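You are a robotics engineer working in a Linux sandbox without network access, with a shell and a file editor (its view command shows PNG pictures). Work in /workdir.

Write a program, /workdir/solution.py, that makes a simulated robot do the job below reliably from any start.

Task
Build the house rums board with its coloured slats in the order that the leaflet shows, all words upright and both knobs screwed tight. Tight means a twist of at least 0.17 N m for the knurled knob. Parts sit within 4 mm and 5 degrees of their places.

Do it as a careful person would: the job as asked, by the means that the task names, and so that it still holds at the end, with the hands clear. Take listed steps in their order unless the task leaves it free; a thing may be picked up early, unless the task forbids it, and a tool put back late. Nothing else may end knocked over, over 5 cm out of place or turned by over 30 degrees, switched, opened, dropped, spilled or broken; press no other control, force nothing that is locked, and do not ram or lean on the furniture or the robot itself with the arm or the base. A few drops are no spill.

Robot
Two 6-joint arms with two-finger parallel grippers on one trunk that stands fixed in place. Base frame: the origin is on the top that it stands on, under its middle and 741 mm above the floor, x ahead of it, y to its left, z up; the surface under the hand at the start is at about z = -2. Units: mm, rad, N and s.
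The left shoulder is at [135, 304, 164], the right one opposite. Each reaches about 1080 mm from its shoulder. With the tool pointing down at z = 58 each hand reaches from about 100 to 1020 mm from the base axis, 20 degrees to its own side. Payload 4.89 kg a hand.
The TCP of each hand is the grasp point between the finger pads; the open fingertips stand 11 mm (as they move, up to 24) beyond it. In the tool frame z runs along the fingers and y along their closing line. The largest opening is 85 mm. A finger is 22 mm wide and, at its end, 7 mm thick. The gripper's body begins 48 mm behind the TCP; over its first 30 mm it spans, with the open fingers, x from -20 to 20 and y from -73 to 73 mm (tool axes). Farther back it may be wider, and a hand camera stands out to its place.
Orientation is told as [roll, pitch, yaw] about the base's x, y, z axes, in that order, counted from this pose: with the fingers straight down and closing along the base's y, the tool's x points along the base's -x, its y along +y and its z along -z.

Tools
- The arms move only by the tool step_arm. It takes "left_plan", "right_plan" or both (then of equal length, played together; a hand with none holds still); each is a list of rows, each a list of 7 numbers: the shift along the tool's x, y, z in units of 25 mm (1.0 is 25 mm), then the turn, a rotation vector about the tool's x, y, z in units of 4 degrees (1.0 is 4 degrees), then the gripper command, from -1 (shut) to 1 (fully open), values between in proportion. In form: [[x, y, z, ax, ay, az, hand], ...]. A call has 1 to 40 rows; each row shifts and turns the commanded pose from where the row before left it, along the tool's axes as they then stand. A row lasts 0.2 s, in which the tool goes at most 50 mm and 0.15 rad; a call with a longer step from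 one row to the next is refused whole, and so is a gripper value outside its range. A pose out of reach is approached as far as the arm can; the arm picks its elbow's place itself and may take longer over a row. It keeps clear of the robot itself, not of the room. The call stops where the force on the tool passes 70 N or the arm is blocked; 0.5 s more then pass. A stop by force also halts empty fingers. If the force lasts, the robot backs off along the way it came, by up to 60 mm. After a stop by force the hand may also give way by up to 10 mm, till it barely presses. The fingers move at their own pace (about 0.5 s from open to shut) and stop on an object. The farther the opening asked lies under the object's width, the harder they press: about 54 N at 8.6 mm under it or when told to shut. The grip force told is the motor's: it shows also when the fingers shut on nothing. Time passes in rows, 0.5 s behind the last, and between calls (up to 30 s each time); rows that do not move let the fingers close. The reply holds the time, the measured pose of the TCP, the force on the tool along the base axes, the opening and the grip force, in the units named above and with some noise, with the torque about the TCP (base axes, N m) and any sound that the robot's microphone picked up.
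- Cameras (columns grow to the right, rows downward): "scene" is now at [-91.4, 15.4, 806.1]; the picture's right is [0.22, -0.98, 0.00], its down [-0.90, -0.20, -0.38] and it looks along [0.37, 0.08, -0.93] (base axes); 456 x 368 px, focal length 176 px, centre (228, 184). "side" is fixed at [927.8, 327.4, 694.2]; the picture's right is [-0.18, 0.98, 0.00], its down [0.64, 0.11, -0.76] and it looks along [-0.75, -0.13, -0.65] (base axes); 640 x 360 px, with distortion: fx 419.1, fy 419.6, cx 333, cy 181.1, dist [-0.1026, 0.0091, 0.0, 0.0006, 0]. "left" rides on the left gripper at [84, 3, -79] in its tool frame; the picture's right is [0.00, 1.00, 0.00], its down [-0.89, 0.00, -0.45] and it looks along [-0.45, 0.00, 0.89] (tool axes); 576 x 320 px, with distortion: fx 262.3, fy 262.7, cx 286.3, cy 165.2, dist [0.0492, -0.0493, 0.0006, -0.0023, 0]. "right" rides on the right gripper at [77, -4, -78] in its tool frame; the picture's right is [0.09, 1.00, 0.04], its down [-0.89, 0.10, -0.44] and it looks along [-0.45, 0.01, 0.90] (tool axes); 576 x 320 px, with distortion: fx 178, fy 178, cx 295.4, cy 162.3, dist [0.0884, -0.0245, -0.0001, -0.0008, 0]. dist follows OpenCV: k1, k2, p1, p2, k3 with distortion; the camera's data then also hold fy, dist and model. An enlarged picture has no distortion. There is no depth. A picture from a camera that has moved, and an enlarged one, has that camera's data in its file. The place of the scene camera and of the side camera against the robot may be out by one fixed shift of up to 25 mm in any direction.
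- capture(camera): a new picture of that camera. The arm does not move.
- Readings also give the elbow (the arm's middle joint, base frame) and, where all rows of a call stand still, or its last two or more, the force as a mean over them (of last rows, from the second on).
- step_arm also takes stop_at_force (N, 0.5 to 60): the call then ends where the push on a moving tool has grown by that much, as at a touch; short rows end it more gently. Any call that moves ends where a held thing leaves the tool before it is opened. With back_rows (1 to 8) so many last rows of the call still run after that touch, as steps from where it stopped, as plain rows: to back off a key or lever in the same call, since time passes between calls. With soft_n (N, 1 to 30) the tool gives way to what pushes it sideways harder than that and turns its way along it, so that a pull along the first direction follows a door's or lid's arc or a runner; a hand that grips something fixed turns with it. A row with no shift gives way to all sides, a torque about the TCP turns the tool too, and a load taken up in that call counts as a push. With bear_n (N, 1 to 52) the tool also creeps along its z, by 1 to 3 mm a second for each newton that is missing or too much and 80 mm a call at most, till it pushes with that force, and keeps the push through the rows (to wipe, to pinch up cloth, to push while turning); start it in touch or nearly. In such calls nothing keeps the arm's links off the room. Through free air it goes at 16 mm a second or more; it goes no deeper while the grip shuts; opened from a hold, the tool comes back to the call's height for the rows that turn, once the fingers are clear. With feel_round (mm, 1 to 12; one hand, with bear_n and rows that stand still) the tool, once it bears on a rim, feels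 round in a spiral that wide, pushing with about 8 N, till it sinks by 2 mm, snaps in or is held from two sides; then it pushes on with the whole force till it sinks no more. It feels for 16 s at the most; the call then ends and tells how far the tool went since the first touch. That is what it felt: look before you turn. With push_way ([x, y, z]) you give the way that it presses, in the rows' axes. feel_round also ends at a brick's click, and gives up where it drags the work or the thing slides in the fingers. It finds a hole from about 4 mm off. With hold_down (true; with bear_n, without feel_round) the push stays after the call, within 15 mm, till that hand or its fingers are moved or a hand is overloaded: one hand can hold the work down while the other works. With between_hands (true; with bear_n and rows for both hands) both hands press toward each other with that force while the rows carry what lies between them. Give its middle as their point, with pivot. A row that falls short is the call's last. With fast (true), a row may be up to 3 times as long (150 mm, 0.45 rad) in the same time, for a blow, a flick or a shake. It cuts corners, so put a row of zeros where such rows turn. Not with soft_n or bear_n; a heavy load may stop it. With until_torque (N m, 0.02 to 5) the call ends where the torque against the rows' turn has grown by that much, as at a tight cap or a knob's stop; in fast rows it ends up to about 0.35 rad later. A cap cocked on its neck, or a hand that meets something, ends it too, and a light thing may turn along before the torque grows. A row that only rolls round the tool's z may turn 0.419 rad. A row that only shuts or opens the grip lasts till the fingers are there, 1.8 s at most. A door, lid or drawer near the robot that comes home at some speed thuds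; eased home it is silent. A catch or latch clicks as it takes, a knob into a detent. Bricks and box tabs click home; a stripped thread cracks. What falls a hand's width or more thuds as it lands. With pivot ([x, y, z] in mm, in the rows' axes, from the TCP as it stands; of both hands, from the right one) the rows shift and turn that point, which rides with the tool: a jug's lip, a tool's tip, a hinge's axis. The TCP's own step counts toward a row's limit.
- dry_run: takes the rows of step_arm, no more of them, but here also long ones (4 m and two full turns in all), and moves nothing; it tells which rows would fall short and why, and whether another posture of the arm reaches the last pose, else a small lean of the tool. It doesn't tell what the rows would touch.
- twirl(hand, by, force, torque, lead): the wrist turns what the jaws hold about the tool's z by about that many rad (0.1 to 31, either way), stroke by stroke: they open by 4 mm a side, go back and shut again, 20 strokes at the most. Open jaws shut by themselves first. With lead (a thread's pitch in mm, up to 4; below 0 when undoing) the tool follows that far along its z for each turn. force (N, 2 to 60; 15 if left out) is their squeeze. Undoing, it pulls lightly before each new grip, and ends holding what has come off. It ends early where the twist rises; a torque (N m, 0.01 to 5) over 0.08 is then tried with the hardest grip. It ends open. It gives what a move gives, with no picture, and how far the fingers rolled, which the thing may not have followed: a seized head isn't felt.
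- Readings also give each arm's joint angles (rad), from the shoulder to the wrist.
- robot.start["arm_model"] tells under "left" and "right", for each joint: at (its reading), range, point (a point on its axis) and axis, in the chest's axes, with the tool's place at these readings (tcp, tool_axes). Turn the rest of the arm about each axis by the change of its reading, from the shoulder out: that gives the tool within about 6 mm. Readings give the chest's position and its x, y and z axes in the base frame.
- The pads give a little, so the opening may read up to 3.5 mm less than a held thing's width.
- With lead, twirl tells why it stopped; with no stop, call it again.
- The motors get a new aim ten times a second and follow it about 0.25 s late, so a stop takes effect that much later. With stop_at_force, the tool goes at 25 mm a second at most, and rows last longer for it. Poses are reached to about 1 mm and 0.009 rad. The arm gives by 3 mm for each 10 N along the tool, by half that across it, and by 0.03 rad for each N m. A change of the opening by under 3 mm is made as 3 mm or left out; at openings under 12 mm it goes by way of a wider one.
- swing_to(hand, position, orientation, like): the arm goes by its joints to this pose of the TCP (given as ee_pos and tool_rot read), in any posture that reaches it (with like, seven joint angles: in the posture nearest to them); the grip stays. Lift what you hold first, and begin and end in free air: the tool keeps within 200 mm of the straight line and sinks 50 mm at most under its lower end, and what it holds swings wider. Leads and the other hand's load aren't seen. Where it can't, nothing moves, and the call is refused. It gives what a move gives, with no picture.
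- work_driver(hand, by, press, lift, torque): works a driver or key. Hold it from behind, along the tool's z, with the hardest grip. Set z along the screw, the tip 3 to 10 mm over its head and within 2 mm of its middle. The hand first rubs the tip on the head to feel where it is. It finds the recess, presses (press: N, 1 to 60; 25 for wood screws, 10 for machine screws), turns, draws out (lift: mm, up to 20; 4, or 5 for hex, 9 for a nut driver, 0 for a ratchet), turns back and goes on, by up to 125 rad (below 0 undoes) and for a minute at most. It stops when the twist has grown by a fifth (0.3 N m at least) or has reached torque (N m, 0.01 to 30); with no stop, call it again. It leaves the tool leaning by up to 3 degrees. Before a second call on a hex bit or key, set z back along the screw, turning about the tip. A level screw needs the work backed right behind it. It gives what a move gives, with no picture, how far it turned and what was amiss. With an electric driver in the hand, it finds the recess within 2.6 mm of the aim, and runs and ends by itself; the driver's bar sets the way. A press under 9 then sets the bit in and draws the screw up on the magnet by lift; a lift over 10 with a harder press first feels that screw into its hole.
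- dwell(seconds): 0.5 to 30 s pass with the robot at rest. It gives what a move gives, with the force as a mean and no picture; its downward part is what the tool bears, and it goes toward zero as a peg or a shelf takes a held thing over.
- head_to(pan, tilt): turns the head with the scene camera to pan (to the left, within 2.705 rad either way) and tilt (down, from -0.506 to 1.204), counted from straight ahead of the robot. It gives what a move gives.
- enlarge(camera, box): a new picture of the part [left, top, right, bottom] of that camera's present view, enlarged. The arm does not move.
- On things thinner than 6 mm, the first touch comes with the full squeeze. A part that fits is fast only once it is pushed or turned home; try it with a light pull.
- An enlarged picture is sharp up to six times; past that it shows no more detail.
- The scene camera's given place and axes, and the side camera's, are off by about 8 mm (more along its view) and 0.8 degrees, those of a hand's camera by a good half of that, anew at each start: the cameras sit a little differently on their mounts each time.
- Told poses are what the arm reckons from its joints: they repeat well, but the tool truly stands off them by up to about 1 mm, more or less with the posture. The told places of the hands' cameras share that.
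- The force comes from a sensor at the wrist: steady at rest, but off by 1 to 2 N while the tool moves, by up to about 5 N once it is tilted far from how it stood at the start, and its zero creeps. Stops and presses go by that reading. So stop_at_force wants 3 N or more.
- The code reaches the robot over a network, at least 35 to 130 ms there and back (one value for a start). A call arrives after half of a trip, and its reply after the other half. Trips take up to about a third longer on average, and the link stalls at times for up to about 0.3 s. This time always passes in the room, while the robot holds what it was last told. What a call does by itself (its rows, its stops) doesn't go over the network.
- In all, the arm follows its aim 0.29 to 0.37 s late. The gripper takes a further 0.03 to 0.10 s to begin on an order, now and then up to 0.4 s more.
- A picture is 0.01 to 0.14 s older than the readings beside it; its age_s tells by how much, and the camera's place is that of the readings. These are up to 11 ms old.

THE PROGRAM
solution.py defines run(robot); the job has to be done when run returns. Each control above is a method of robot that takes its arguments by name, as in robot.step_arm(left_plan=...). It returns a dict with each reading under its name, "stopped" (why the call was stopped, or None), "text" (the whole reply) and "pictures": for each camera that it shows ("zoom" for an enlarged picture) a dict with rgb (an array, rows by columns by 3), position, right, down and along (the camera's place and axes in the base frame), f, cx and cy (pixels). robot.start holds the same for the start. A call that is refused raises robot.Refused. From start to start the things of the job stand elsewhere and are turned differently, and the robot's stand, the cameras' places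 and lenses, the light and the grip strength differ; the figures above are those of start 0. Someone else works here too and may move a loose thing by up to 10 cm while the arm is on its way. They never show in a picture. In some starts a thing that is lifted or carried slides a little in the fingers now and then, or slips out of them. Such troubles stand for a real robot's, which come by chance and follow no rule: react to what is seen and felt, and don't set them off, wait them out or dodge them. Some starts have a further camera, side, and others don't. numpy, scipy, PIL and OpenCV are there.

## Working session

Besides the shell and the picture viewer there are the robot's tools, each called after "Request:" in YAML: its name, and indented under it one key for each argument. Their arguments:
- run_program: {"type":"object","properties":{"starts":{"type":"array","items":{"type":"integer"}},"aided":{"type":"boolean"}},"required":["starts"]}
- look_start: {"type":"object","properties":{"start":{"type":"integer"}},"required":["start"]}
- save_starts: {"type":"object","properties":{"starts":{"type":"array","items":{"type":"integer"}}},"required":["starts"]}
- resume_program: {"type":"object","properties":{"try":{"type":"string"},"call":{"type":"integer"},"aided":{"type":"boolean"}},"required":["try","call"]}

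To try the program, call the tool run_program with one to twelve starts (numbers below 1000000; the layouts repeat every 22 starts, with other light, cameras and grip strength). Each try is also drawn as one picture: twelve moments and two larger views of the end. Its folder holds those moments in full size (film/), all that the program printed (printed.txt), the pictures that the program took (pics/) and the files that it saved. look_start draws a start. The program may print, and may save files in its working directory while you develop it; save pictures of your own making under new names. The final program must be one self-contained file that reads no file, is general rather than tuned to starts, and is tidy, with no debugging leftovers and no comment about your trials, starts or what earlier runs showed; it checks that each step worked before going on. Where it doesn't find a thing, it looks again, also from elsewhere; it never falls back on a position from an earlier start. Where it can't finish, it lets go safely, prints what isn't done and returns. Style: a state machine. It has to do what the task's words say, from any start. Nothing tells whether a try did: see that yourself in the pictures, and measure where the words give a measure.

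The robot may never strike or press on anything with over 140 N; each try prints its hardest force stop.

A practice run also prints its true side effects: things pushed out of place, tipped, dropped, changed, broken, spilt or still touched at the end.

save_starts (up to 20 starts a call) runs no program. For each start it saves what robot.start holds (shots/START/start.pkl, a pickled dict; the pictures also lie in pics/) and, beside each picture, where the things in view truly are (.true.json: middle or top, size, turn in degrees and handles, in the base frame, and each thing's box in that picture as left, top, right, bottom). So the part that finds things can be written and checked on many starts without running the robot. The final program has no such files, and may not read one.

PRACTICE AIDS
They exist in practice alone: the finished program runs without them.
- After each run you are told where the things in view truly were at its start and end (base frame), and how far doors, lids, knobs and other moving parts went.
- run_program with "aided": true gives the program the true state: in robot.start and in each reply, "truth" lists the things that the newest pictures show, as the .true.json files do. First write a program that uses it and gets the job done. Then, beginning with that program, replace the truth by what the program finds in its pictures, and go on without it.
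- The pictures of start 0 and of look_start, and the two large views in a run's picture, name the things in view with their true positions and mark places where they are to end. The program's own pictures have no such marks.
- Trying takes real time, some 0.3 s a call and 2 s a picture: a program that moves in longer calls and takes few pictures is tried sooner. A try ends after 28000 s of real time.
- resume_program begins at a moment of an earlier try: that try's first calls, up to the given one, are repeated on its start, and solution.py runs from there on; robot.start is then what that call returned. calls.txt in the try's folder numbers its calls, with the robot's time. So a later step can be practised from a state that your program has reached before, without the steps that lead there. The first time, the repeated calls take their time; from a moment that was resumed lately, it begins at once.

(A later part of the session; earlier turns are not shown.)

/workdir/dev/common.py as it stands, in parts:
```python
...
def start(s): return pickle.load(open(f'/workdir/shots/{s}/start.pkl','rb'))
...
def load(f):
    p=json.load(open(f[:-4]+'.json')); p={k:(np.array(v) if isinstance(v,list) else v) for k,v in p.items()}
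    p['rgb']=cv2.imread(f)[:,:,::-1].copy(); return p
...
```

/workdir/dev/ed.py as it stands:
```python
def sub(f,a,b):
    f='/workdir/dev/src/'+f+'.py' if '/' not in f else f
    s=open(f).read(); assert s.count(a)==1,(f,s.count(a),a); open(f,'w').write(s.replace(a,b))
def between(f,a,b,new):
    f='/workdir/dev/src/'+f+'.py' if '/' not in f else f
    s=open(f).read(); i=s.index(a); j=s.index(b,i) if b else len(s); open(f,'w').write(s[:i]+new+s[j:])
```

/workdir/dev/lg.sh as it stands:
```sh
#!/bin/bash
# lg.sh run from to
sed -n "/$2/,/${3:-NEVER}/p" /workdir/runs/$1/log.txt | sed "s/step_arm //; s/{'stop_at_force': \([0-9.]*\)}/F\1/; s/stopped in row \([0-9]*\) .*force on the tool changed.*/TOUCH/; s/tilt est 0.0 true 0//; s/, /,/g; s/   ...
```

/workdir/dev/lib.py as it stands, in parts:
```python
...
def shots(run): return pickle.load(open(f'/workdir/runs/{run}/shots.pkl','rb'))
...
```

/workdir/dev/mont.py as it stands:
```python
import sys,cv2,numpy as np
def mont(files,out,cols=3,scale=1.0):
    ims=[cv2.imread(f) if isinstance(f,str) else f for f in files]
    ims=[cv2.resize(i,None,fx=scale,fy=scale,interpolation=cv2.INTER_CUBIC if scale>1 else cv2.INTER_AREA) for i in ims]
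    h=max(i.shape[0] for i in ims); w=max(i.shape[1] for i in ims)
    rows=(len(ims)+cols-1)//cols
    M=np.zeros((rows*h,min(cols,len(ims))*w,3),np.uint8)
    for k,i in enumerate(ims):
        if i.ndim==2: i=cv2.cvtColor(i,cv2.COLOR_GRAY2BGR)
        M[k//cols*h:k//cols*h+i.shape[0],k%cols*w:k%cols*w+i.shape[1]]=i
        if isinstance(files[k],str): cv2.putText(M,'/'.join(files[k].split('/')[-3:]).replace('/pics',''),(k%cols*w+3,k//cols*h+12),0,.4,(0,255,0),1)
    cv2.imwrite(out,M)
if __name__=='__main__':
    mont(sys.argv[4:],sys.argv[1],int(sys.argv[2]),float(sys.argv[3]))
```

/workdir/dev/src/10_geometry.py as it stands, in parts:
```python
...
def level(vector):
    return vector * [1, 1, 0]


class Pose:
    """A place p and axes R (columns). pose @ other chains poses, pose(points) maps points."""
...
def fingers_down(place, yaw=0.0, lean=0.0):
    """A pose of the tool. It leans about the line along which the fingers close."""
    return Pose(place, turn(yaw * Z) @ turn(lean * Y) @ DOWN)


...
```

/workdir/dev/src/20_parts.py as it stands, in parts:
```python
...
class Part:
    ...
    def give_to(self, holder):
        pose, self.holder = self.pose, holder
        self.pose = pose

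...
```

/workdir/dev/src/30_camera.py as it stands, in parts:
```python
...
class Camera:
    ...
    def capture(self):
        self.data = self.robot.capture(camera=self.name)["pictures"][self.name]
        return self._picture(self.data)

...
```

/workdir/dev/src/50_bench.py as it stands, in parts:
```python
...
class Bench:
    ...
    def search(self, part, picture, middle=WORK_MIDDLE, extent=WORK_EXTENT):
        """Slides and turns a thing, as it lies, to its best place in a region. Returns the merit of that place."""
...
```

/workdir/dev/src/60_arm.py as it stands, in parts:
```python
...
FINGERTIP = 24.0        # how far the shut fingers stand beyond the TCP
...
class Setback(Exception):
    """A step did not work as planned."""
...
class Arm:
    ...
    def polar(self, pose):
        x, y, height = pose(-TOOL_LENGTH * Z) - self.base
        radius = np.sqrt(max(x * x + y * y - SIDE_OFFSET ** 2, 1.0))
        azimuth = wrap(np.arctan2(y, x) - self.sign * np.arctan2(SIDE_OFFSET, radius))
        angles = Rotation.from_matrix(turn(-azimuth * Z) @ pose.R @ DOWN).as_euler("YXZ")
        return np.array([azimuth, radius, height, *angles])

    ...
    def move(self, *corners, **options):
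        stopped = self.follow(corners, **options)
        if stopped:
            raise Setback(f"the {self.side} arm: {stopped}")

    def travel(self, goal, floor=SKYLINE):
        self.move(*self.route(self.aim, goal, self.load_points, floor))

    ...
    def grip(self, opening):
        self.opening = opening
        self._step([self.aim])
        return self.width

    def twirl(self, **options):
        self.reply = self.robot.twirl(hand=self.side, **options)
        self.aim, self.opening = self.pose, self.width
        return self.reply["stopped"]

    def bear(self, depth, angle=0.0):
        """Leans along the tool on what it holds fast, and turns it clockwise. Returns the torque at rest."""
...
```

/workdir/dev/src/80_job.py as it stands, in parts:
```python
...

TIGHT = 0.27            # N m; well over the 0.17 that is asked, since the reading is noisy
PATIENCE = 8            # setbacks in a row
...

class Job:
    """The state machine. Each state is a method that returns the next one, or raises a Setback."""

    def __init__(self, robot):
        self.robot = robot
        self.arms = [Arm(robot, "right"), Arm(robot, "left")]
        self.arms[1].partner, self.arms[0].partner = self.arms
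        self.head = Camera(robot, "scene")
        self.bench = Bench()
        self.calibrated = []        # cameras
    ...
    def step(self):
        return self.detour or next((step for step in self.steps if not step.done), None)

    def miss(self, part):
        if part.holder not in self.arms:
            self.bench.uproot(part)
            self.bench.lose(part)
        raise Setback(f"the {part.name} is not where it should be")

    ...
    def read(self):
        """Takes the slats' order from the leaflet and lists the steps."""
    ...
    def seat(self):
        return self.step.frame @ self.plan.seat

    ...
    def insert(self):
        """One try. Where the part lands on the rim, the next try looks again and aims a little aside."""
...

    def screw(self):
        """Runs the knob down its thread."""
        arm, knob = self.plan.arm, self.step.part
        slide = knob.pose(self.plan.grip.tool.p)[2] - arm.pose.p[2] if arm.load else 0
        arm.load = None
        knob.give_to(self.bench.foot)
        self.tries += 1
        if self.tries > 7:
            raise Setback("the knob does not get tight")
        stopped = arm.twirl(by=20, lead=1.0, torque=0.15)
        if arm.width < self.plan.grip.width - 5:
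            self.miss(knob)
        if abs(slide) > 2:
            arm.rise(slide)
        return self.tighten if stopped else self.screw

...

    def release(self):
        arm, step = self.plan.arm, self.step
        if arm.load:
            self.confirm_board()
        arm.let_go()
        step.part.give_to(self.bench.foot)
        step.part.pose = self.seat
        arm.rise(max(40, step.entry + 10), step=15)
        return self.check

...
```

```bash
cd /workdir && W=330 bash dev/lg.sh 034_start8 "== screw knob 1" "== check knob 1"; W=330 bash dev/lg.sh 034_start8 "== screw knob 2" "== check knob 2"; ls runs/034_start8; cat runs/034_start8/printed.txt | tail -5
```

```text
== screw knob 1 call 407 t 674
 #408 twirl r {'by': 20,'lead': 1.0,'torque': 0.15} [376.0,66.0,246.5] [0.012,-0.01,-1.916] [0.3,-0.7,0.2] [0.1,0.04,0.01] 37.5 fingers rolled: 18.151 strokes: 7
== screw knob 1 call 408 t 739
 #409 twirl r {'by': 20,'lead': 1.0,'torque': 0.15} [378.4,66.1,243.2] [-0.002,-0.023,-1.91] [-0.1,-0.5,0.1] [0.08,-0.02,0.01] 37.2 fingers rolled: 15.708 strokes: 6
== screw knob 1 call 409 t 801
 #410 twirl r {'by': 20,'lead': 1.0,'torque': 0.15} [378.1,66.3,243.3] [-0.011,-0.009,-0.747] [0.1,-0.4,-0.6] [0.07,0.0,0.01] 37.2 fingers rolled: 2.548 strokes: 3 stopped: the twist at the wrist rose to the torque asked for
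== tighten knob 1 call 410 t 826
 #411 r [378.1,66.5,243.1] [0.005,0.0,2.567] [0.2,-0.5,0.5] [0.09,0.03,0.01] 37.2
 #412 r [378.1,66.5,243.2] [0.005,0.0,2.565] [0.2,-0.3,0.7] [0.06,0.01,0.02] 24.5
 #413 r [377.7,66.6,241.3] [0.0,0.002,2.564] [-1.0,-1.2,11.7] [0.02,0.01,-0.02] 24.5
 #414 r [377.9,66.5,240.5] [0.0,0.001,2.45] [-0.1,-1.2,10.1] [0.03,0.05,0.11] 24.0
 #415 r [378.1,66.2,240.5] [0.0,0.003,2.333] [0.1,-2.0,9.5] [0.02,0.03,0.24] 24.0
 #416 r [378.0,66.0,240.5] [0.0,0.002,2.215] [-0.7,-1.9,9.5] [0.08,0.0,0.28] 24.0
 #417 r [378.0,65.8,240.5] [-0.002,0.002,2.173] [-0.2,-1.6,9.9] [0.07,0.08,0.28] 24.0
 #418 r [377.8,65.9,243.1] [0.002,0.0,2.168] [0.0,-0.5,0.0] [0.11,0.14,0.1] 24.0
== release knob 1 call 418 t 842
 #419 r [378.0,66.1,243.5] [0.002,0.0,2.168] [-0.1,-0.7,0.1] [0.12,-0.02,0.0] 43.2
 #420 r [378.0,66.2,283.0] [0.002,0.0,2.168] [-0.2,-0.7,-0.2] [0.11,-0.02,0.01] 43.2
== check knob 1 call 420 t 845
== screw knob 2 call 479 t 946
 #480 twirl r {'by': 20,'lead': 1.0,'torque': 0.15} [519.3,167.7,245.3] [0.007,-0.009,-1.92] [-0.3,-1.1,0.5] [0.16,-0.07,0.01] 37.2 fingers rolled: 18.151 strokes: 7
== screw knob 2 call 480 t 1010
 #481 twirl r {'by': 20,'lead': 1.0,'torque': 0.15} [519.7,167.8,242.7] [0.0,-0.016,-1.918] [0.1,-0.7,0.3] [0.11,0.03,0.01] 37.2 fingers rolled: 15.708 strokes: 6
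== screw knob 2 call 481 t 1072
 #482 twirl r {'by': 20,'lead': 1.0,'torque': 0.15} [519.5,168.4,241.1] [-0.012,-0.002,-0.103] [0.3,-0.8,0.2] [0.14,0.03,0.02] 36.8 fingers rolled: 2.217 strokes: 3 stopped: the twist at the wrist rose to the torque asked for
== tighten knob 2 call 482 t 1096
 #483 r [519.3,168.4,241.1] [0.002,0.006,2.524] [-0.2,-0.6,0.0] [0.1,-0.04,0.03] 36.8
 #484 r [519.2,168.4,241.2] [0.005,-0.002,2.524] [-1.2,-1.2,0.5] [0.1,-0.01,0.04] 24.0
 #485 r [519.3,168.7,241.1] [-0.002,0.0,2.524] [-2.2,-2.5,13.1] [0.1,0.05,0.02] 24.0
 #486 r [519.7,168.5,240.3] [0.002,0.0,2.414] [-1.9,-2.3,11.5] [0.06,0.05,0.28] 24.0
 #487 r [520.0,168.6,240.3] [0.002,0.002,2.374] [-1.4,-2.0,11.7] [-0.06,0.09,0.33] 24.0
 #488 r [519.6,168.4,240.7] [0.0,0.002,2.367] [-0.8,-1.3,0.0] [0.06,-0.11,0.14] 24.0
== release knob 2 call 488 t 1108
 #489 r [519.8,168.7,241.4] [0.0,0.002,2.367] [-0.1,-0.8,-0.3] [0.1,-0.04,0.02] 42.8
 #490 r [519.7,168.5,281.2] [0.0,0.002,2.367] [0.1,-0.7,-0.5] [0.11,0.01,0.01] 42.8
== check knob 2 call 490 t 1112
calls.txt
film
film.png
log.txt
pics
printed.txt
shots.pkl
solution.py
DROP rail from [200. 134. 216.] [([207.0, 135.0, 13.0], -86.0, 0)]
FORCED knob 2; 437 offer knob 2 Setback: the left arm: forced drop
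DROP knob from [ 382. -216.  125.] [([377.0, 67.0, 226.0], -2.0, 0), ([439.0, -259.0, 8.0], 54.0, 0)]
The board is built.
calls 502 t 1127 real 1479 cpu 151
```

```bash
cd /workdir && cat dev/lib.py | head -40; cat > dev/t_spin.py <<'E'
import pickle,glob,re,sys,numpy as np
for r in sys.argv[1:]:
  for f in sorted(glob.glob(f'/workdir/runs/{r}*/shots.pkl')):
    S=pickle.load(open(f,'rb')); log=open(f.replace('shots.pkl','log.txt')).read()
    foot=[(d['n'],t['yaw'],t['centre']) for d in S for t in d['truth'] if 'foot' in t['name']]
    out=[]
    for k in (1,2):
        a=re.search(r'== screw knob %d call (\d+)'%k,log); b=re.search(r'== release knob %d call (\d+)'%k,log)
        if not(a and b): continue
        seg=log[a.start():b.start()]
        a,b=int(a[1]),int(b[1])
        bef=[x for x in foot if x[0]<=a][-1]; aft=[x for x in foot if x[0]>=b][0]
        rolled=re.findall(r'rolled: ([\d.]+) strokes: (\d+)',seg)
        t=seg[seg.rfind('== tighten'):]
        m=re.findall(r'\[([-\d.]+), ([-\d.]+), ([-\d.]+)\] \[[-\d.]+, [-\d.]+, ([-\d.]+)\] [\d.]+\s*\n',t)
        out.append('dyaw %3d last %s M %s'%((aft[1]-bef[1]+180)%360-180,'/'.join(rolled[-1]),' '.join(x[3][1:] for x in m if float(x[2])>5)))
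    print(f.split('/')[-2],' | '.join(out))
E
python3 dev/t_spin.py 031 032 033 034
```

```text
import glob,pickle,sys,time
sys.path.insert(0,'/workdir/dev')
for _f in sorted(glob.glob('/workdir/dev/src/*.py')): exec(compile(open(_f).read(),_f,'exec'))
from mont import mont
np.set_printoptions(precision=2,suppress=True,linewidth=200)
def data(s): return pickle.load(open(f'/workdir/dev/data/{s}.pkl','rb'))
def pic(d,err):
    cov=[]
    for p,R,h in d.get('covers',[]):
        b=Box(Pose(),-h,h); b.inward=Pose(p,R); cov.append(b)
    return Picture(d,err,cov)
def things(D,n): return [t for t in D['truth'] if n in t['name']]
def tpose(t): return upright([*t['centre'][:2],t['foot_top_z'][0]],np.radians(t['yaw']))
def overlay(p,parts,k=1,others=(),text=''):
    im=cv2.resize(p.rgb[:,:,::-1],None,fx=k,fy=k,interpolation=cv2.INTER_CUBIC)
    sol=[s for q in [*parts,*others] for s in q.solids]
    for q in parts:
        m=Match(q,p,sol,1); g=(m.merits*np.exp(-(m.offsets/1.6)**2/2)).max(1)
        for u,v in zip(m.pixels,g): cv2.circle(im,tuple(int(round((x*k-.5)*8)) for x in u),7,(0,255,0) if v>.4 else (255,0,255),-1,cv2.LINE_AA,3)
    cv2.putText(im,text,(3,12),0,.45,(0,255,255)); return im
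Picture.colours=lambda self,points:sample(self.rgb.astype(np.float32), self.project(points))
Match.support=property(lambda m:m.hits/max(1,len(m.points)))
def shots(run): return pickle.load(open(f'/workdir/runs/{run}/shots.pkl','rb'))
def scene(d):
    P=pic(dict(d,rgb=cv2.imdecode(d['png'],1)),d['error'].copy()); B=Bench(); B.size[:]=d['size']; B.table=d['table']
    for q,(p,R,sz,mis,h) in zip(B.parts,d['parts']):
        q.holder=None; q.pose=Pose(p,R); q.size[:]=sz
        if mis: B.missing.add(q)
    for q,(p,R,sz,mis,h) in zip(B.parts,d['parts']):
        q.give_to(next((o for o in B.parts if o.name==h),None)); q.held=h if h in('left','right') else None
    return P,B
class FakeRobot:
    Refused=KeyError
    def __init__(s,st): s.start=pickle.load(open(f'/workdir/shots/{st%22}/start.pkl','rb'))
    def capture(s,camera): return s.start
    def dry_run(s,**k): return {'text':''}
def fake_job(run,state):
    d=[d for d in shots(run) if d['state']==state][-1]; P,B=scene(d); J=Job(FakeRobot(int(run.split('start')[1]))); J.bench=B
    for a in J.arms: a.aim=a.rest; a.parked=True
    return J,B,P
031_start44 dyaw   0 last 8.395/5 M .0 .26 .37 | dyaw  -2 last 8.395/5 M .02 .36 .35
031_start45 dyaw   0 last 3.962/4 M .02 .07 .26 .29 | dyaw  -9 last 4.852/4 M 0.07 .24 .38
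031_start47 dyaw   0 last 0.157/2 M 0.01 .32 .37 | dyaw   0 last 0.332/2 M .0 .3 .35
031_start49 
031_start53 dyaw  -1 last 6.318/5 M 0.02 .42 .44 | dyaw   0 last 5.376/4 M .0 .21 .32 .31
031_start55 
031_start56 dyaw  10 last 11.17/6 M 0.02 .35 .39 | dyaw   0 last 10.716/6 M 0.02 .33 .32
031_start57 dyaw  -1 last 3.927/4 M 0.1 .48 .53 | dyaw   0 last 3.927/4 M .0 .44 .45
031_start58 dyaw   0 last 7.592/5 M .02 .36 .44 | dyaw  -1 last 10.734/6 M .02 .3 .34
031_start61 dyaw   0 last 13.369/7 M 0.01 .41 .43 | dyaw   0 last 13.806/7 M 0.01 .28 .33
031_start63 dyaw   0 last 2.217/3 M 0.01 .37 .33 | dyaw   0 last 2.199/3 M .0 .21 .35
031_start64 dyaw   0 last 12.95/7 M .0 .47 .49 | dyaw   0 last 12.95/7 M .0 .34 .34
032_start46 dyaw  -1 last 1.78/3 M .05 .29 .31 | dyaw   0 last 1.379/3 M 0.01 .13 .02 .17 .25 .13 .21 .26 .13 0.01 .3 .3
032_start48 dyaw   0 last 5.288/4 M 0.01 .23 .37 | dyaw   0 last 4.835/4 M 0.01 .19 .19 .34 .44
032_start49 dyaw   0 last 2.583/3 M .02 .34 .28 | dyaw   0 last 2.269/3 M .02 .39 .47
032_start50 dyaw  -1 last 7.54/5 M 0.06 .4 .4 | dyaw   0 last 7.976/5 M 0.05 .35 .36
032_start51 dyaw   0 last 0.681/2 M .01 .2 .41 | dyaw   0 last 0.681/2 M 0.01 .3 .34
032_start52 dyaw   0 last 2.234/3 M 0.01 .52 .49 | dyaw   0 last 1.815/3 M 0.02 .39 .43
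032_start54 dyaw  -1 last 5.184/4 M 0.02 .4 .46 | dyaw  -1 last 5.358/4 M 0.01 .23 .44
032_start55 dyaw   0 last 5.323/4 M .05 .42 .44 | dyaw   0 last 5.323/4 M .02 .44 .43
032_start59 dyaw   0 last 0.314/2 M 0.02 .31 .38 | dyaw   0 last 14.713/7 M 0.01 .29 .32
032_start60 dyaw   0 last 1.78/3 M .04 .49 .3 | dyaw  -1 last 1.379/3 M .0 .19 .46
032_start62 dyaw  -1 last 14.748/7 M .01 .44 .45 | dyaw   0 last 14.312/7 M .05 .34 .4
032_start65 dyaw  -1 last 5.288/4 M .02 .49 .46 | dyaw   0 last 5.376/4 M .0 .27 .41
033_start0 dyaw   0 last 8.447/5 M 0.04 .14 .22 .27 .37 | dyaw   0 last 8.447/5 M .05 .34 .35
033_start14 dyaw   1 last 10.734/6 M .01 .34 .38 | dyaw  -1 last 7.575/5 M .0 .31 .34
033_start17 
033_start2 
033_start21 dyaw   0 last 5.323/4 M .0 .42 .47 | dyaw   0 last 5.323/4 M 0.01 .36 .38
033_start4 dyaw   0 last 4.817/4 M 0.09 .38 .45 | dyaw  -1 last 5.253/4 M 0.04 .26 .38
033_start5 dyaw   0 last 2.217/3 M .0 .54
033_start6 dyaw   0 last 7.941/5 M 0.01 .32 .35 | dyaw   0 last 7.959/5 M 0.05 .25 .33
033_start7 
033_start9 dyaw   0 last 8.831/5 M .02 .25 .39 | dyaw   0 last 9.442/6 M .02 .4 .41
034_start1 dyaw   0 last 4.398/4 M .0 .42 .47 | dyaw   0 last 4.852/4 M 0.14 .37 .41
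034_start10 
034_start15 dyaw   0 last 0.332/2 M 0.04 .18 .35 .4 | dyaw   0 last 14.748/7 M .02 .34 .3
034_start17 
034_start18 dyaw  -1 last 14.242/7 M .03 .14 .11 .23 .38 | dyaw   0 last 14.347/7 M .05 .18 0.01 .1 .2 .27 .37
034_start19 dyaw   0 last 2.251/3 M 0.01 .43 .49 | dyaw   0 last 2.251/3 M .0 .39 .45
034_start2 dyaw  -2 last 1.798/3 M 0.08 .38 .45 | dyaw   0 last 1.396/3 M 0.01 .3 .34
034_start20 
034_start7 dyaw   0 last 0.681/2 M 0.03 .4 .41 | dyaw   0 last 0.681/2 M 0.02 .28 .32
034_start8 dyaw -26 last 2.548/3 M 0.02 .11 .24 .28 .28 | dyaw -15 last 2.217/3 M .02 .28 .33
```

```bash
cd /workdir && sed -n '405,422p' runs/034_start8/calls.txt | cut -c1-150; cat > solution.py <<'E'
import numpy as np
def run(robot):
    def foot():
        T=robot.capture(camera='scene')['truth']
        P=[t for t in T if 'grooved' in t['name']]; v=np.subtract(P[1]['centre'],P[0]['centre'])
        return 'board %.1f'%np.degrees(np.arctan2(v[1],v[0])), [(t['centre'],t['yaw']) for t in T if 'knob' in t['name']][:1]
    def show(tag,r): print(tag,r['right_ee_pos'][2],r['right_tool_rot'][2],r['right_force'],r['right_moment'][2],r['right_width'],r['stopped'] and r['stopped'][:30],*foot())
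    print(*foot())
    r=robot.twirl(hand='right',by=20,lead=1.0,torque=0.15); show('twirl',r); print([l for l in r['text'].split('\n') if 'rolled' in l or 'strokes' in l])
    g=2*r['right_width']/85-1
    r=robot.step_arm(right_plan=[[0,0,0,0,0,-5,g]]*8); show('back',r)
    r=robot.step_arm(right_plan=[[0,0,0,0,0,0,-1]]); show('shut',r)
    for i in range(6):
        r=robot.step_arm(right_plan=[[0,0,0,0,0,.86,-1]]*2+[[0,0,0,0,0,0,-1]]); show('turn',r)
    for F in (10,25):
      r=robot.step_arm(right_plan=[[0,0,0,0,0,0,-1]]*4,bear_n=F); show('bear',r)
      for i in range(5):
        r=robot.step_arm(right_plan=[[0,0,0,0,0,.86,-1]]*2+[[0,0,0,0,0,0,-1]],bear_n=F); show('turn',r)
E
```

```text
405 668.6 s enlarge
406 671.4 s step_arm
407 673.9 s step_arm
408 738.9 s twirl
409 800.8 s twirl
410 826.0 s twirl
411 831.8 s step_arm
412 832.9 s step_arm
413 834.2 s step_arm
414 835.5 s step_arm
415 836.8 s step_arm
416 838.1 s step_arm
417 839.5 s step_arm
418 841.7 s step_arm
419 843.7 s step_arm
420 845.3 s step_arm
421 845.4 s dry_run
422 850.3 s step_arm
```

Request:
resume_program:
  try: "034_start8"
  call: 409
  aided: true

```text
start 8: the program ran to its end; ended at 854 s after 43 calls; force stops 0; side effects: board knob is still touched; board rail is still touched; picture: runs/035_start8/film.png
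truly, at the start (base frame, mm): board foot middle [421.0, 142.0, 19.0], turned -120.0 degrees; grooved post middle [213.0, -94.0, 116.0], turned 75.0 degrees; grooved post middle [281.0, -112.0, 116.0], turned -105.0 degrees; coffee slat middle [386.0, 393.0, 20.0], turned 62.0 degrees; coconut slat middle [424.0, 373.0, 20.0], turned -118.0 degrees; mint slat middle [272.0, 454.0, 20.0], turned 62.0 degrees; hibiscus slat middle [310.0, 434.0, 20.0], turned 62.0 degrees; banana slat middle [348.0, 413.0, 20.0], turned -118.0 degrees; title rail middle [200.0, 134.0, 13.0], turned -77.0 degrees; knurled knob middle [369.0, -37.0, 8.0], turned 1.0 degrees; knurled knob middle [382.0, -215.0, 8.0], turned 58.0 degrees; slat block middle [348.0, 413.0, 6.0], turned -118.0 degrees; leaflet middle [673.0, 148.0, 133.0], turned -98.0 degrees; post block middle [247.0, -103.0, 16.0], turned -105.0 degrees
truly, at the end (base frame, mm): board foot middle [449.0, 120.0, 19.0], turned -144.0 degrees; grooved post middle [518.0, 167.0, 116.0], turned -144.0 degrees; grooved post middle [381.0, 71.0, 116.0], turned 35.0 degrees; coffee slat middle [449.0, 120.0, 54.0], turned 36.0 degrees; coconut slat middle [448.0, 119.0, 83.0], turned -144.0 degrees; mint slat middle [448.0, 119.0, 112.0], turned -144.0 degrees; hibiscus slat middle [449.0, 119.0, 142.0], turned 36.0 degrees; banana slat middle [448.0, 118.0, 171.0], turned -145.0 degrees; title rail middle [449.0, 118.0, 202.0], turned -145.0 degrees; knurled knob middle [379.0, 68.0, 226.0], turned -15.0 degrees; knurled knob middle [382.0, -215.0, 8.0], turned 58.0 degrees; post block middle [247.0, -103.0, 16.0], turned -105.0 degrees; leaflet middle [674.0, 148.0, 133.0], turned -98.0 degrees; slat block middle [348.0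, 413.0, 6.0], turned -118.0 degrees
board -119.3 [([377.0, 66.0, 226.0], 168.0)]
twirl 243.1 -0.384 [0.1, -0.6, -0.3] 0.01 37.2 the twist at the wrist rose to board -124.7 [([378.0, 67.0, 226.0], 22.0)]
['fingers rolled: 2.217', 'strokes: 3']
back 242.8 2.416 [-0.2, -0.7, 0.2] 0.01 37.2 None board -124.7 [([378.0, 67.0, 226.0], 22.0)]
shut 242.8 2.416 [0.3, -0.4, 0.2] -0.01 24.5 None board -124.7 [([378.0, 67.0, 226.0], 22.0)]
turn 242.8 2.295 [-0.5, -1.2, 0.1] 0.04 24.0 None board -124.7 [([377.0, 67.0, 226.0], 22.0)]
turn 242.9 2.178 [-0.3, -0.2, 0.1] 0.2 24.0 None board -125.3 [([377.0, 67.0, 226.0], 21.0)]
turn 242.8 2.061 [-0.2, -0.8, 0.2] 0.21 24.0 None board -131.6 [([377.0, 67.0, 226.0], 15.0)]
turn 242.8 1.941 [-0.2, -0.6, 0.0] 0.19 24.0 None board -138.4 [([378.0, 67.0, 226.0], 8.0)]
turn 242.8 1.822 [-0.8, -1.0, 0.2] 0.24 24.0 None board -144.5 [([378.0, 68.0, 226.0], 2.0)]
turn 242.9 1.704 [-1.4, -0.4, 0.0] 0.31 24.0 None board -144.8 [([377.0, 68.0, 226.0], -3.0)]
bear 242.7 1.7 [-2.8, -1.8, 8.7] 0.2 24.0 None board -144.5 [([377.0, 68.0, 226.0], -3.0)]
turn 241.4 1.578 [-2.5, -1.4, 7.2] 0.2 24.5 None board -144.5 [([378.0, 68.0, 226.0], -3.0)]
turn 240.5 1.461 [-2.2, -1.0, 8.4] 0.15 24.5 None board -144.5 [([378.0, 68.0, 226.0], -3.0)]
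turn 240.5 1.337 [-2.0, -0.8, 8.7] 0.1 24.0 None board -144.5 [([378.0, 68.0, 226.0], -2.0)]
turn 240.5 1.22 [-4.1, -0.9, 11.2] 0.31 24.0 None board -144.5 [([379.0, 68.0, 226.0], -3.0)]
turn 240.5 1.102 [-3.4, -0.6, 11.2] 0.27 24.5 None board -144.8 [([379.0, 67.0, 226.0], -3.0)]
bear 240.4 1.1 [-4.1, -1.5, 23.9] 0.21 24.0 None board -144.5 [([379.0, 68.0, 226.0], -3.0)]
turn 240.6 0.981 [-3.3, -0.9, 24.1] 0.23 24.5 None board -144.5 [([378.0, 68.0, 226.0], -3.0)]
turn 240.6 0.861 [-4.9, -1.7, 26.0] 0.18 24.0 None board -144.5 [([378.0, 68.0, 226.0], -3.0)]
turn 240.4 0.742 [-2.7, 0.1, 24.1] 0.2 24.0 None board -144.8 [([378.0, 68.0, 226.0], -5.0)]
turn 240.3 0.621 [-3.4, -0.6, 24.4] 0.21 24.0 None board -144.5 [([378.0, 68.0, 226.0], -11.0)]
turn 240.3 0.506 [-5.7, -0.2, 24.3] 0.34 24.0 None board -145.0 [([379.0, 68.0, 226.0], -15.0)]
```

```bash
cd /workdir
cat > solution.py <<'E'
import numpy as np
def run(robot):
    def foot():
        T=robot.capture(camera='scene')['truth']
        P=[t for t in T if 'grooved' in t['name']]; v=np.subtract(P[1]['centre'],P[0]['centre'])
        return 'board %.1f'%np.degrees(np.arctan2(v[1],v[0])), [t['yaw'] for t in T if 'knob' in t['name']][:1]
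    def show(tag,r): print(tag,r['right_ee_pos'][2],r['right_tool_rot'][2],r['right_force'][2],r['right_moment'][2],r['right_width'],r['right_gripper_force'],r['stopped'] and r['stopped'][:60],*foot())
    print(*foot())
    r=robot.twirl(hand='right',by=20,lead=1.0,torque=0.08); show('twirl',r); print([l for l in r['text'].split('\n') if 'rolled' in l or 'strokes' in l])
    g=2*r['right_width']/85-1
    a=(2.5-r['right_tool_rot'][2])%(2*np.pi)
    r=robot.step_arm(right_plan=[[0,0,0,0,0,-np.degrees(a)/4/16,g]]*16); show('back',r)
    r=robot.step_arm(right_plan=[[0,0,0,0,0,0,-1]]); show('shut',r)
    for i in range(12):
        r=robot.step_arm(right_plan=[[0,0,0,0,0,.86,-1]]*2+[[0,0,0,0,0,0,-1]]); show('turn',r)
E
```

```text
(no output)
```

Request:
resume_program:
  try: "034_start8"
  call: 409
  aided: true

```text
start 8: the program ran to its end; ended at 847 s after 31 calls; force stops 0; side effects: board knob is still touched; picture: runs/036_start8/film.png
truly, at the start (base frame, mm): board foot middle [421.0, 142.0, 19.0], turned -120.0 degrees; grooved post middle [213.0, -94.0, 116.0], turned 75.0 degrees; grooved post middle [281.0, -112.0, 116.0], turned -105.0 degrees; coffee slat middle [386.0, 393.0, 20.0], turned 62.0 degrees; coconut slat middle [424.0, 373.0, 20.0], turned -118.0 degrees; mint slat middle [272.0, 454.0, 20.0], turned 62.0 degrees; hibiscus slat middle [310.0, 434.0, 20.0], turned 62.0 degrees; banana slat middle [348.0, 413.0, 20.0], turned -118.0 degrees; title rail middle [200.0, 134.0, 13.0], turned -77.0 degrees; knurled knob middle [369.0, -37.0, 8.0], turned 1.0 degrees; knurled knob middle [382.0, -215.0, 8.0], turned 58.0 degrees; slat block middle [348.0, 413.0, 6.0], turned -118.0 degrees; leaflet middle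 [673.0, 148.0, 133.0], turned -98.0 degrees; post block middle [247.0, -103.0, 16.0], turned -105.0 degrees
truly, at the end (base frame, mm): board foot middle [449.0, 120.0, 19.0], turned -145.0 degrees; grooved post middle [518.0, 167.0, 116.0], turned -145.0 degrees; grooved post middle [382.0, 71.0, 116.0], turned 34.0 degrees; coffee slat middle [449.0, 120.0, 54.0], turned 36.0 degrees; coconut slat middle [449.0, 119.0, 83.0], turned -145.0 degrees; mint slat middle [448.0, 118.0, 112.0], turned -145.0 degrees; hibiscus slat middle [449.0, 118.0, 142.0], turned 35.0 degrees; banana slat middle [448.0, 118.0, 171.0], turned -145.0 degrees; title rail middle [450.0, 118.0, 202.0], turned -145.0 degrees; knurled knob middle [379.0, 68.0, 226.0], turned -3.0 degrees; knurled knob middle [382.0, -215.0, 8.0], turned 58.0 degrees; post block middle [247.0, -103.0, 16.0], turned -105.0 degrees; leaflet middle [674.0, 147.0, 133.0], turned -98.0 degrees; slat block middle [348.0, 413.0, 6.0], turned -118.0 degrees
board -119.3 [168.0]
twirl 243.0 -0.232 0.1 0.02 37.2 0.2 the twist at the wrist rose to the torque asked for board -120.6 [30.0]
['fingers rolled: 2.217', 'strokes: 3']
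back 242.9 2.503 0.1 0.03 37.2 0.2 None board -120.6 [30.0]
shut 243.1 2.501 0.7 0.0 24.5 30.7 None board -120.6 [30.0]
turn 243.1 2.381 0.5 0.1 24.0 31.1 None board -120.6 [30.0]
turn 243.1 2.263 -0.1 0.2 24.0 30.3 None board -121.3 [26.0]
turn 243.1 2.147 -0.4 0.21 24.0 30.4 None board -126.5 [20.0]
turn 243.1 2.025 0.4 0.21 24.0 30.8 None board -133.3 [13.0]
turn 243.1 1.904 -0.3 0.21 24.0 30.4 None board -140.3 [6.0]
turn 243.1 1.786 0.3 0.27 24.0 30.9 None board -144.2 [0.0]
turn 243.1 1.665 -0.2 0.26 24.0 30.9 None board -144.5 [-3.0]
turn 243.3 1.548 0.1 0.19 24.5 31.0 None board -144.5 [-3.0]
turn 243.2 1.419 0.1 0.1 24.5 30.6 None board -144.5 [-3.0]
turn 243.1 1.302 0.0 0.11 24.0 30.9 None board -144.5 [-2.0]
turn 243.1 1.189 0.7 0.33 24.0 31.2 None board -144.8 [-3.0]
turn 243.0 1.065 -0.1 0.22 24.5 31.0 None board -144.8 [-3.0]
```

```bash
cd /workdir && cat > dev/t_tip.py <<'E'
import pickle,glob,re,sys,numpy as np
for r in sys.argv[1:]:
  for f in sorted(glob.glob(f'/workdir/runs/{r}*/shots.pkl')):
    S=pickle.load(open(f,'rb')); log=open(f.replace('shots.pkl','log.txt')).read()
    out=[]
    for k in (1,2):
        a=re.search(r'== screw knob %d call (\d+)'%k,log); b=re.search(r'== release knob %d call (\d+)'%k,log)
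        if not(a and b): continue
        seg=log[a.start():b.start()]
        d=[d for d in S if d['n']<=int(a[1])][-1]
        top=[t['foot_top_z'][1] for d in S if d['n']<=int(a[1]) for t in d['truth'] if 'rail' in t['name']][-1]
        est=d['table']+d['size']*(7.7+182+29)
        t=seg[seg.rfind('== tighten'):]
        z=[float(x) for x in re.findall(r'step_arm \w  \[[-\d.]+, [-\d.]+, ([-\d.]+)\]',t)]
        F=[float(x[2]) for x in re.findall(r'\[([-\d.]+), ([-\d.]+), ([-\d.]+)\] \[[-\d.]+, [-\d.]+, ([-\d.]+)\] [\d.]+\s*\n',t)]
        out.append('tip %.1f>%.1f F %2.0f est-true %.1f'%(z[0]-23.1-top,min(z)-23.1-top,max(F),est-top))
    print(f.split('/')[-2],' | '.join(out))
E
python3 dev/t_tip.py 032 033 034 | grep tip; grep -n "SOCKET_FLOOR\|KNOB_HEIGHT\|^KNOB" dev/src/20_parts.py | head
```

```text
032_start46 tip 1.9>0.8 F 17 est-true 0.5 | tip 5.4>1.1 F 16 est-true 0.5
032_start48 tip 4.8>4.1 F 18 est-true 0.3 | tip 1.2>0.9 F 16 est-true 0.3
032_start49 tip 7.1>6.7 F 19 est-true 1.0 | tip 7.1>6.9 F 16 est-true 1.0
032_start50 tip 4.1>4.1 F 15 est-true -0.5 | tip 1.7>1.1 F 16 est-true -0.5
032_start51 tip 5.1>4.7 F 15 est-true -0.5 | tip 0.4>0.4 F 17 est-true -0.5
032_start52 tip 4.8>4.8 F 17 est-true -0.2 | tip 4.8>4.8 F 13 est-true -0.2
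032_start54 tip 4.9>4.9 F 16 est-true 0.2 | tip 4.2>4.2 F 17 est-true 0.2
032_start55 tip 2.2>1.6 F 18 est-true 0.1 | tip 2.8>2.7 F 17 est-true 0.1
032_start59 tip 4.0>4.0 F 17 est-true -0.6 | tip 3.8>3.4 F 15 est-true -0.6
032_start60 tip 4.1>3.9 F 14 est-true -0.6 | tip 3.9>3.1 F 16 est-true -0.6
032_start62 tip 4.1>3.9 F 16 est-true 0.0 | tip 4.4>4.3 F 17 est-true 0.0
032_start65 tip 4.4>3.8 F 18 est-true 0.6 | tip 3.5>3.2 F 15 est-true 0.6
033_start0 tip 4.8>2.5 F 15 est-true 0.5 | tip 2.4>2.2 F 14 est-true 0.5
033_start14 tip 6.1>6.0 F 16 est-true -0.0 | tip 5.5>5.0 F 14 est-true -0.0
033_start21 tip 4.3>4.3 F 18 est-true 0.2 | tip 5.1>5.1 F 17 est-true 0.2
033_start4 tip 5.9>5.6 F 18 est-true 0.8 | tip 2.4>2.4 F 17 est-true 0.8
033_start5 tip 6.8>6.8 F 18 est-true 0.2
033_start6 tip 3.7>2.6 F 14 est-true 0.2 | tip 0.8>0.4 F 16 est-true 0.2
033_start9 tip 4.8>4.8 F 15 est-true 0.2 | tip 4.5>4.4 F 16 est-true 0.2
034_start1 tip 5.0>5.0 F 18 est-true 0.3 | tip 0.4>0.4 F 18 est-true -0.7
034_start15 tip 0.9>0.8 F 17 est-true -0.5 | tip 1.8>1.6 F 15 est-true -0.5
034_start18 tip 3.3>1.4 F 13 est-true 0.7 | tip 4.8>1.1 F 16 est-true 0.7
034_start19 tip 4.9>4.9 F 17 est-true 0.2 | tip 3.2>3.2 F 18 est-true 0.2
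034_start2 tip 2.2>1.4 F 18 est-true 0.8 | tip 6.1>6.0 F 17 est-true 0.8
034_start7 tip 3.6>3.4 F 19 est-true 0.1 | tip 4.6>4.6 F 17 est-true 0.1
034_start8 tip 3.0>0.4 F 12 est-true -0.1 | tip 1.0>0.2 F 13 est-true -0.1
4:FOOT_HEIGHT, SOCKET_PLACE, SOCKET_FLOOR = 41.1, 83.7, 7.6
8:RAIL_HEIGHT, KNOB_HEIGHT, KNOB_WIDTH = 29.3, 18.8, 24.0
80:    dome = [circle(12.25 * np.cos(angle), 13.9 + (KNOB_HEIGHT - 14.1) * np.sin(angle), count=40)
```

```bash
cd /workdir && cat dev/ed.py && cat > /tmp/e.py <<'E'
import sys; sys.path.insert(0,'/workdir/dev')
from ed import *
F='80_job'
sub(F,"TIGHT = 0.27            # N m; well over the 0.17 that is asked, since the reading is noisy","TIGHT = 0.17            # N m")
between(F,"    def screw(self):","    def release(self):",'''    def over_rail(self, gap):
        """The TCP's place over the knob with the fingertips that far off the rail, on which they must not rub."""
        return level(self.plan.arm.aim.p) + (self.seat.p[2] + FINGERTIP + gap) * Z

    def screw(self):
        """Runs the knob down its thread, too gently to turn the board."""
        arm, knob = self.plan.arm, self.step.part
        if not arm.load:
            arm.move(Pose(self.over_rail(6), arm.aim.R))
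        arm.load = None
        knob.give_to(self.bench.foot)
        self.tries += 1
        if self.tries > 12:
            raise Setback("the knob does not get tight")
        stopped = arm.twirl(by=20, lead=1.0, torque=0.08)
        if arm.width < self.plan.grip.width - 5:
            self.miss(knob)
        return self.tighten if stopped or self.tries > 3 else self.screw

    def tighten(self):
        """Turns on bit by bit till the twist is there, leaning on the board so that it doesn't turn along."""
        arm = self.plan.arm
        arm.travel(fingers_down(self.over_rail(3), arm.polar(arm.aim)[0] + 1.8), 0)
        if abs(arm.grip(0) - self.plan.grip.width) > 3.5:
            self.miss(self.step.part)
        twists = [arm.bear(7)]
        while not is_tight(twists) and len(twists) < (30 if max(twists) > 0.12 else 8):
            twists.append(arm.bear(0, 0.12))
        arm.bear(-7)
        return self.release if is_tight(twists) else self.screw

''')
sub(F,'''class Job:
''','''def is_tight(twists):
    """The readings are noisy: the fewer of them show the twist that is asked, the more they have to exceed it."""
    return any(twist > TIGHT + 0.22 / count for count, twist in enumerate(sorted(twists, reverse=True)[:5], 1))


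class Job:
''')
E
python3 /tmp/e.py; grep -n "def release" -B3 -A3 dev/src/80_job.py; W=200 bash dev/lg.sh 034_start7 "== hand_over post" "== recover" | head -90
```

```text
def sub(f,a,b):
    f='/workdir/dev/src/'+f+'.py' if '/' not in f else f
    s=open(f).read(); assert s.count(a)==1,(f,s.count(a),a); open(f,'w').write(s.replace(a,b))
def between(f,a,b,new):
    f='/workdir/dev/src/'+f+'.py' if '/' not in f else f
    s=open(f).read(); i=s.index(a); j=s.index(b,i) if b else len(s); open(f,'w').write(s[:i]+new+s[j:])
491-        arm.bear(-7)
492-        return self.release if is_tight(twists) else self.screw
493-
494:    def release(self):
495-        arm, step = self.plan.arm, self.step
496-        if arm.load:
497-            self.confirm_board()
== hand_over post 1 call 2538 t 754
 #2539 r [434.3,75.1,388.2] [0.003,-1.312,0.337] [1.4,-4.0,6.2] [-0.19,1.0,0.65] 21.2
 inhand post ['0.54','0.16'] moved [3. -0.4 1.1] [-0.1 -3.5 -0.1] ERR [-2.4 -0.2 -17.1] yaw 0.4 tilt est 3.6 true 0 groo
 #2542 r [435.3,73.9,386.1] [-0.019,-1.379,0.363] [1.5,-4.2,6.3] [-0.22,1.0,0.7] 21.2
 plan board cpu 0.1 left at [7.9 0. 176.9] x [1. 0. -0.3] z [-0.3 0. -1.] seat [341.2 -127.7 6.] polar [-0.8 562.1 255.4 -0.1 -0.3 -1.3]
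== approach post 1 call 2543 t 761
 #2544 l [423.9,71.4,588.2] [-0.003,-0.264,0.346] [0.4,0.6,0.4] [-0.09,0.11,-0.01] 40.3
 refine post 0.58 moved [-2.5 -0.3 -0.] [-0. 0. 0.3] ERR [-5.3 -1.1 -17.1] yaw -0.1 tilt est 0.2 true 4 groo
 search post 0.40 moved [-37.3 0.9 0.] [0. -0. -2.7] ERR [-42.5 -2.2 -17.1] yaw -2.8 tilt est 0.2 true 4 groo
 refine post 0.65 moved [-0. -0.6 -1.1] [-0. 0. 1.2] ERR [-5.9 -0.3 -18.3] yaw 1.1 tilt est 0.2 true 4 groo
== grasp post 1 call 2546 t 768
 #2547 l F5 [445.6,79.0,514.1] [-0.004,-0.264,0.37] [0.2,0.1,0.9] [-0.01,0.07,0.02] 40.3
 refine post 0.61 moved [-0.2 -0.2 -0.3] [-0. 0. 0.6] ERR [-6.1 -0.5 -18.6] yaw 1.7 tilt est 0.2 true 4 groo
 #2549 l [445.2,78.3,514.5] [-0.004,-0.264,0.368] [0.3,0.6,1.1] [-0.07,0.07,-0.14] 21.6
 #2550 r [435.2,74.2,386.1] [-0.016,-1.379,0.36] [1.6,-4.0,7.0] [-0.24,0.98,0.68] 40.3
 #2551 r [366.3,49.2,400.9] [-0.017,-1.379,0.363] [1.4,-4.6,7.2] [-0.24,1.03,0.77] 40.3
 #2552 r [-128.1,-284.3,660.2] [-0.004,-0.003,1.904] [0.7,0.1,0.9] [-0.02,0.11,-0.01] 40.3
== carry post 1 call 2552 t 782
== offer post 1 call 2552 t 782
 #2554 l [296.2,-95.6,432.1] [-0.004,-0.262,-2.049] [0.3,-0.6,0.6] [0.09,0.02,-0.03] 21.6
 refine foot 0.90 moved [1.2 0.7 0.] [0. 0. 0.5] ERR [1.2 1. 0.9] yaw -0.1 boar
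 search foot 0.90 moved [0. 0. 0.] [0. 0. 0.] ERR [1.3 1. 0.9] yaw -0.1 boar
 refine foot 0.90 moved [0. -0.5 0.] [0. 0. -0.4] ERR [1.2 0.4 0.9] yaw -0.5 boar
 inhand post ['0.73','0.22'] moved [2.2 -0.2 5.7] [0.1 -0.8 -0.] ERR [-5.2 -0.6 -13.2] yaw 1.5 tilt est 0.7 true 4 groo
 #2557 l [345.3,-120.1,426.8] [0.0,-0.269,-2.051] [0.3,-0.4,0.3] [0.06,0.04,-0.03] 21.6
== align post 1 call 2557 t 789
 #2558 l F5 [345.0,-120.6,231.7] [0.002,-0.269,-2.051] [0.5,-0.1,0.7] [0.03,0.05,-0.01] 21.6
 #2559 l F5 [345.0,-119.6,216.6] [0.002,-0.269,-2.051] [0.5,-0.4,0.4] [0.06,0.07,-0.01] 21.6
 confirm ['0.89','0.86']
 refine foot 0.97 moved [-0.5 -0.2 0.] [0. 0. 0.] ERR [0.8 0.2 0.9] yaw -0.5 boar
 inhand post ['0.90','0.80','0.17'] moved [-0.6 0.7 -0.2] [0.3 0.2 0.] ERR [-5.1 -0.2 -12.8] yaw 0.5 tilt est 0.3 true 4 groo
== insert post 1 call 2562 t 799
 #2563 l F5 [344.8,-120.5,214.9] [-0.002,-0.269,-2.051] [0.2,0.8,3.4] [0.13,0.12,-0.01] 21.6
 #2564 l F4 [344.8,-120.4,214.8] [0.002,-0.269,-2.051] [0.7,-0.1,0.6] [0.08,0.03,-0.03] 21.6 TOUCH
 #2565 l [344.9,-120.4,218.2] [0.002,-0.269,-2.051] [0.5,-0.7,-0.2] [0.09,0.07,-0.06] 21.6
== align post 1 call 2565 t 803
 #2566 l F5 [344.8,-120.5,221.4] [0.0,-0.269,-2.051] [0.2,-0.9,-0.1] [0.12,0.02,-0.04] 21.6
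 confirm ['0.91','0.86']
 refine foot 0.96 moved [0. 0. 0.] [0. 0. 0.] ERR [0.8 0.2 0.9] yaw -0.5 boar
 inhand post ['0.91','0.79','0.23'] moved [-1.9 -0.3 0.1] [-0. 0.7 -0.] ERR [-5.7 -0.1 -17.5] yaw 0.5 tilt est 0.7 true 4 groo
== insert post 1 call 2569 t 804
 #2570 l F5 [347.0,-119.7,217.7] [0.002,-0.269,-2.051] [0.4,-0.9,0.2] [0.12,0.02,-0.04] 21.6
 #2571 l F4 [345.8,-118.6,210.2] [0.004,-0.271,-2.047] [1.1,-0.8,0.9] [0.04,-0.02,0.11] 21.6 TOUCH
 #2572 l F8 [345.8,-118.9,208.6] [0.002,-0.269,-2.044] [0.6,-0.7,0.5] [0.09,0.07,0.04] 21.6 TOUCH
 #2573 l [345.8,-118.1,220.2] [0.004,-0.271,-2.046] [0.5,-0.6,-0.2] [0.07,0.07,-0.05] 21.6
== align post 1 call 2573 t 809
 #2574 l F5 [345.7,-118.1,220.7] [0.002,-0.269,-2.046] [0.6,-0.7,0.0] [0.09,0.08,-0.05] 21.6
 confirm ['0.91','0.86']
 refine foot 0.92 moved [-0.1 0.2 0.] [0. 0. 0.] ERR [0.6 0.4 0.9] yaw 0.5 boar
 inhand post ['0.88','0.82','0.27'] moved [-0.8 -0.2 -6.] [0. 0.3 -0.] ERR [-6.6 -0.6 -23.2] yaw 0.8 tilt est 0.9 true 4 groo
 #2578 l F5 [344.4,-119.4,227.2] [0.007,-0.258,-2.056] [0.3,-0.7,0.3] [0.1,0.03,-0.04] 21.6
== insert post 1 call 2578 t 812
 #2579 l F5 [344.5,-118.4,224.2] [0.007,-0.258,-2.056] [0.3,-0.9,0.3] [0.13,0.04,-0.02] 21.6
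 #2580 l F4 [344.1,-118.3,213.4] [0.011,-0.265,-2.056] [0.2,-1.9,2.3] [-0.24,0.06,0.0] 21.6
 #2581 l F8 [344.4,-118.8,208.3] [0.009,-0.266,-2.047] [0.4,-0.6,0.6] [0.05,0.07,0.09] 21.6 TOUCH
 #2582 l [344.8,-118.3,225.8] [0.005,-0.257,-2.056] [0.1,-0.5,-0.5] [0.04,0.03,-0.05] 21.6
== align post 1 call 2582 t 817
 #2583 l F5 [344.8,-119.5,226.8] [0.005,-0.257,-2.054] [0.1,-0.5,-0.1] [0.05,0.02,-0.05] 21.6
 confirm ['0.87','0.81']
 refine foot 0.89 moved [0.3 0.7 0.] [0. 0. 0.] ERR [0.1 0.7 0.9] yaw 0.5 boar
 inhand post ['0.86','0.79','0.20'] moved [-1.2 0.2 0.2] [0. 0.4 -0.1] ERR [-6.5 -1. -23.] yaw 0.3 tilt est 0.6 true 3 groo
== insert post 1 call 2586 t 818
 #2587 l F5 [343.8,-118.5,223.5] [0.005,-0.258,-2.054] [0.1,-0.5,0.3] [0.06,0.01,-0.02] 21.6
 #2588 l F4 [344.7,-118.7,212.4] [0.004,-0.263,-2.054] [-0.1,-1.2,-0.3] [-0.08,0.2,-0.02] 21.6
 #2589 l F8 [344.6,-119.1,206.7] [0.004,-0.262,-2.047] [0.6,-0.5,0.2] [0.01,0.07,0.06] 21.6 TOUCH
 #2590 l [344.4,-118.5,226.0] [0.011,-0.258,-2.058] [0.3,-0.3,-0.5] [0.02,0.04,-0.03] 21.6
== align post 1 call 2590 t 824
 #2591 l F5 [344.4,-117.4,225.7] [0.011,-0.258,-2.058] [0.4,-0.5,-0.2] [0.06,0.05,-0.04] 21.6
 confirm ['0.90','0.84']
 refine foot 0.88 moved [-0. 0.4 0.] [0. 0. 0.] ERR [0. 1.1 0.9] yaw 0.5 boar
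 inhand post ['0.86','0.79','0.20'] moved [0.7 0.4 -3.8] [0.1 -0.2 0.] ERR [-6.5 -0.7 -26.8] yaw 0.1 tilt est 0.5 true 3 groo
== insert post 1 call 2594 t 825
 #2595 l F5 [342.2,-117.5,227.3] [0.011,-0.258,-2.058] [0.7,-0.3,-0.2] [0.03,0.1,-0.04] 21.6
 #2596 l F4 [343.3,-116.8,216.5] [0.011,-0.258,-2.058] [0.4,-0.5,0.4] [0.07,0.05,-0.03] 21.6
 #2597 l F8 [343.3,-116.8,216.1] [0.012,-0.258,-2.058] [0.4,-0.7,0.8] [0.1,0.02,-0.02] 21.6 TOUCH
 #2598 l [343.4,-116.8,228.1] [0.011,-0.258,-2.058] [0.5,-0.4,0.0] [0.04,0.07,-0.05] 21.6
== align post 1 call 2598 t 831
 #2599 l F5 [343.3,-118.3,230.4] [0.011,-0.258,-2.058] [0.6,-0.4,-0.2] [0.03,0.07,-0.04] 21.6
 confirm ['0.90','0.84']
 refine foot 0.91 moved [0.2 -0.2 0.] [0. 0. 0.] ERR [0.2 0.9 0.9] yaw 0.5 boar
 inhand post ['0.86','0.80','0.21'] moved [-0.2 -0.4 4.9] [-0.1 0.1 -0.] ERR [-6.5 -0.7 -22.2] yaw 0.1 tilt est 0.6 true 3 groo
== insert post 1 call 2602 t 832
 #2603 l F5 [344.4,-117.5,222.8] [0.012,-0.258,-2.058] [0.4,-0.7,0.3] [0.09,0.05,-0.05] 21.6
 #2604 l F4 [344.0,-117.3,216.2] [0.009,-0.258,-2.058] [0.4,-0.2,1.2] [0.07,0.13,-0.01] 21.6 TOUCH
 #2605 l F8 [344.0,-117.4,216.3] [0.011,-0.258,-2.058] [0.5,-0.6,1.4] [0.06,0.06,-0.03] 21.6 TOUCH
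 #2606 l [344.2,-117.4,222.9] [0.012,-0.258,-2.058] [0.6,-0.7,-0.4] [0.06,0.09,-0.06] 21.6
== align post 1 call 2606 t 838
 #2607 l F5 [342.9,-117.4,225.5] [0.011,-0.258,-2.058] [1.0,-0.4,-0.2] [0.03,0.15,-0.04] 21.6
 confirm ['0.91','0.84']
 refine foot 0.95 moved [-0.1 0.1 0.] [0. 0. 0.] ERR [0.1 1. 0.9] yaw 0.5 boar
```

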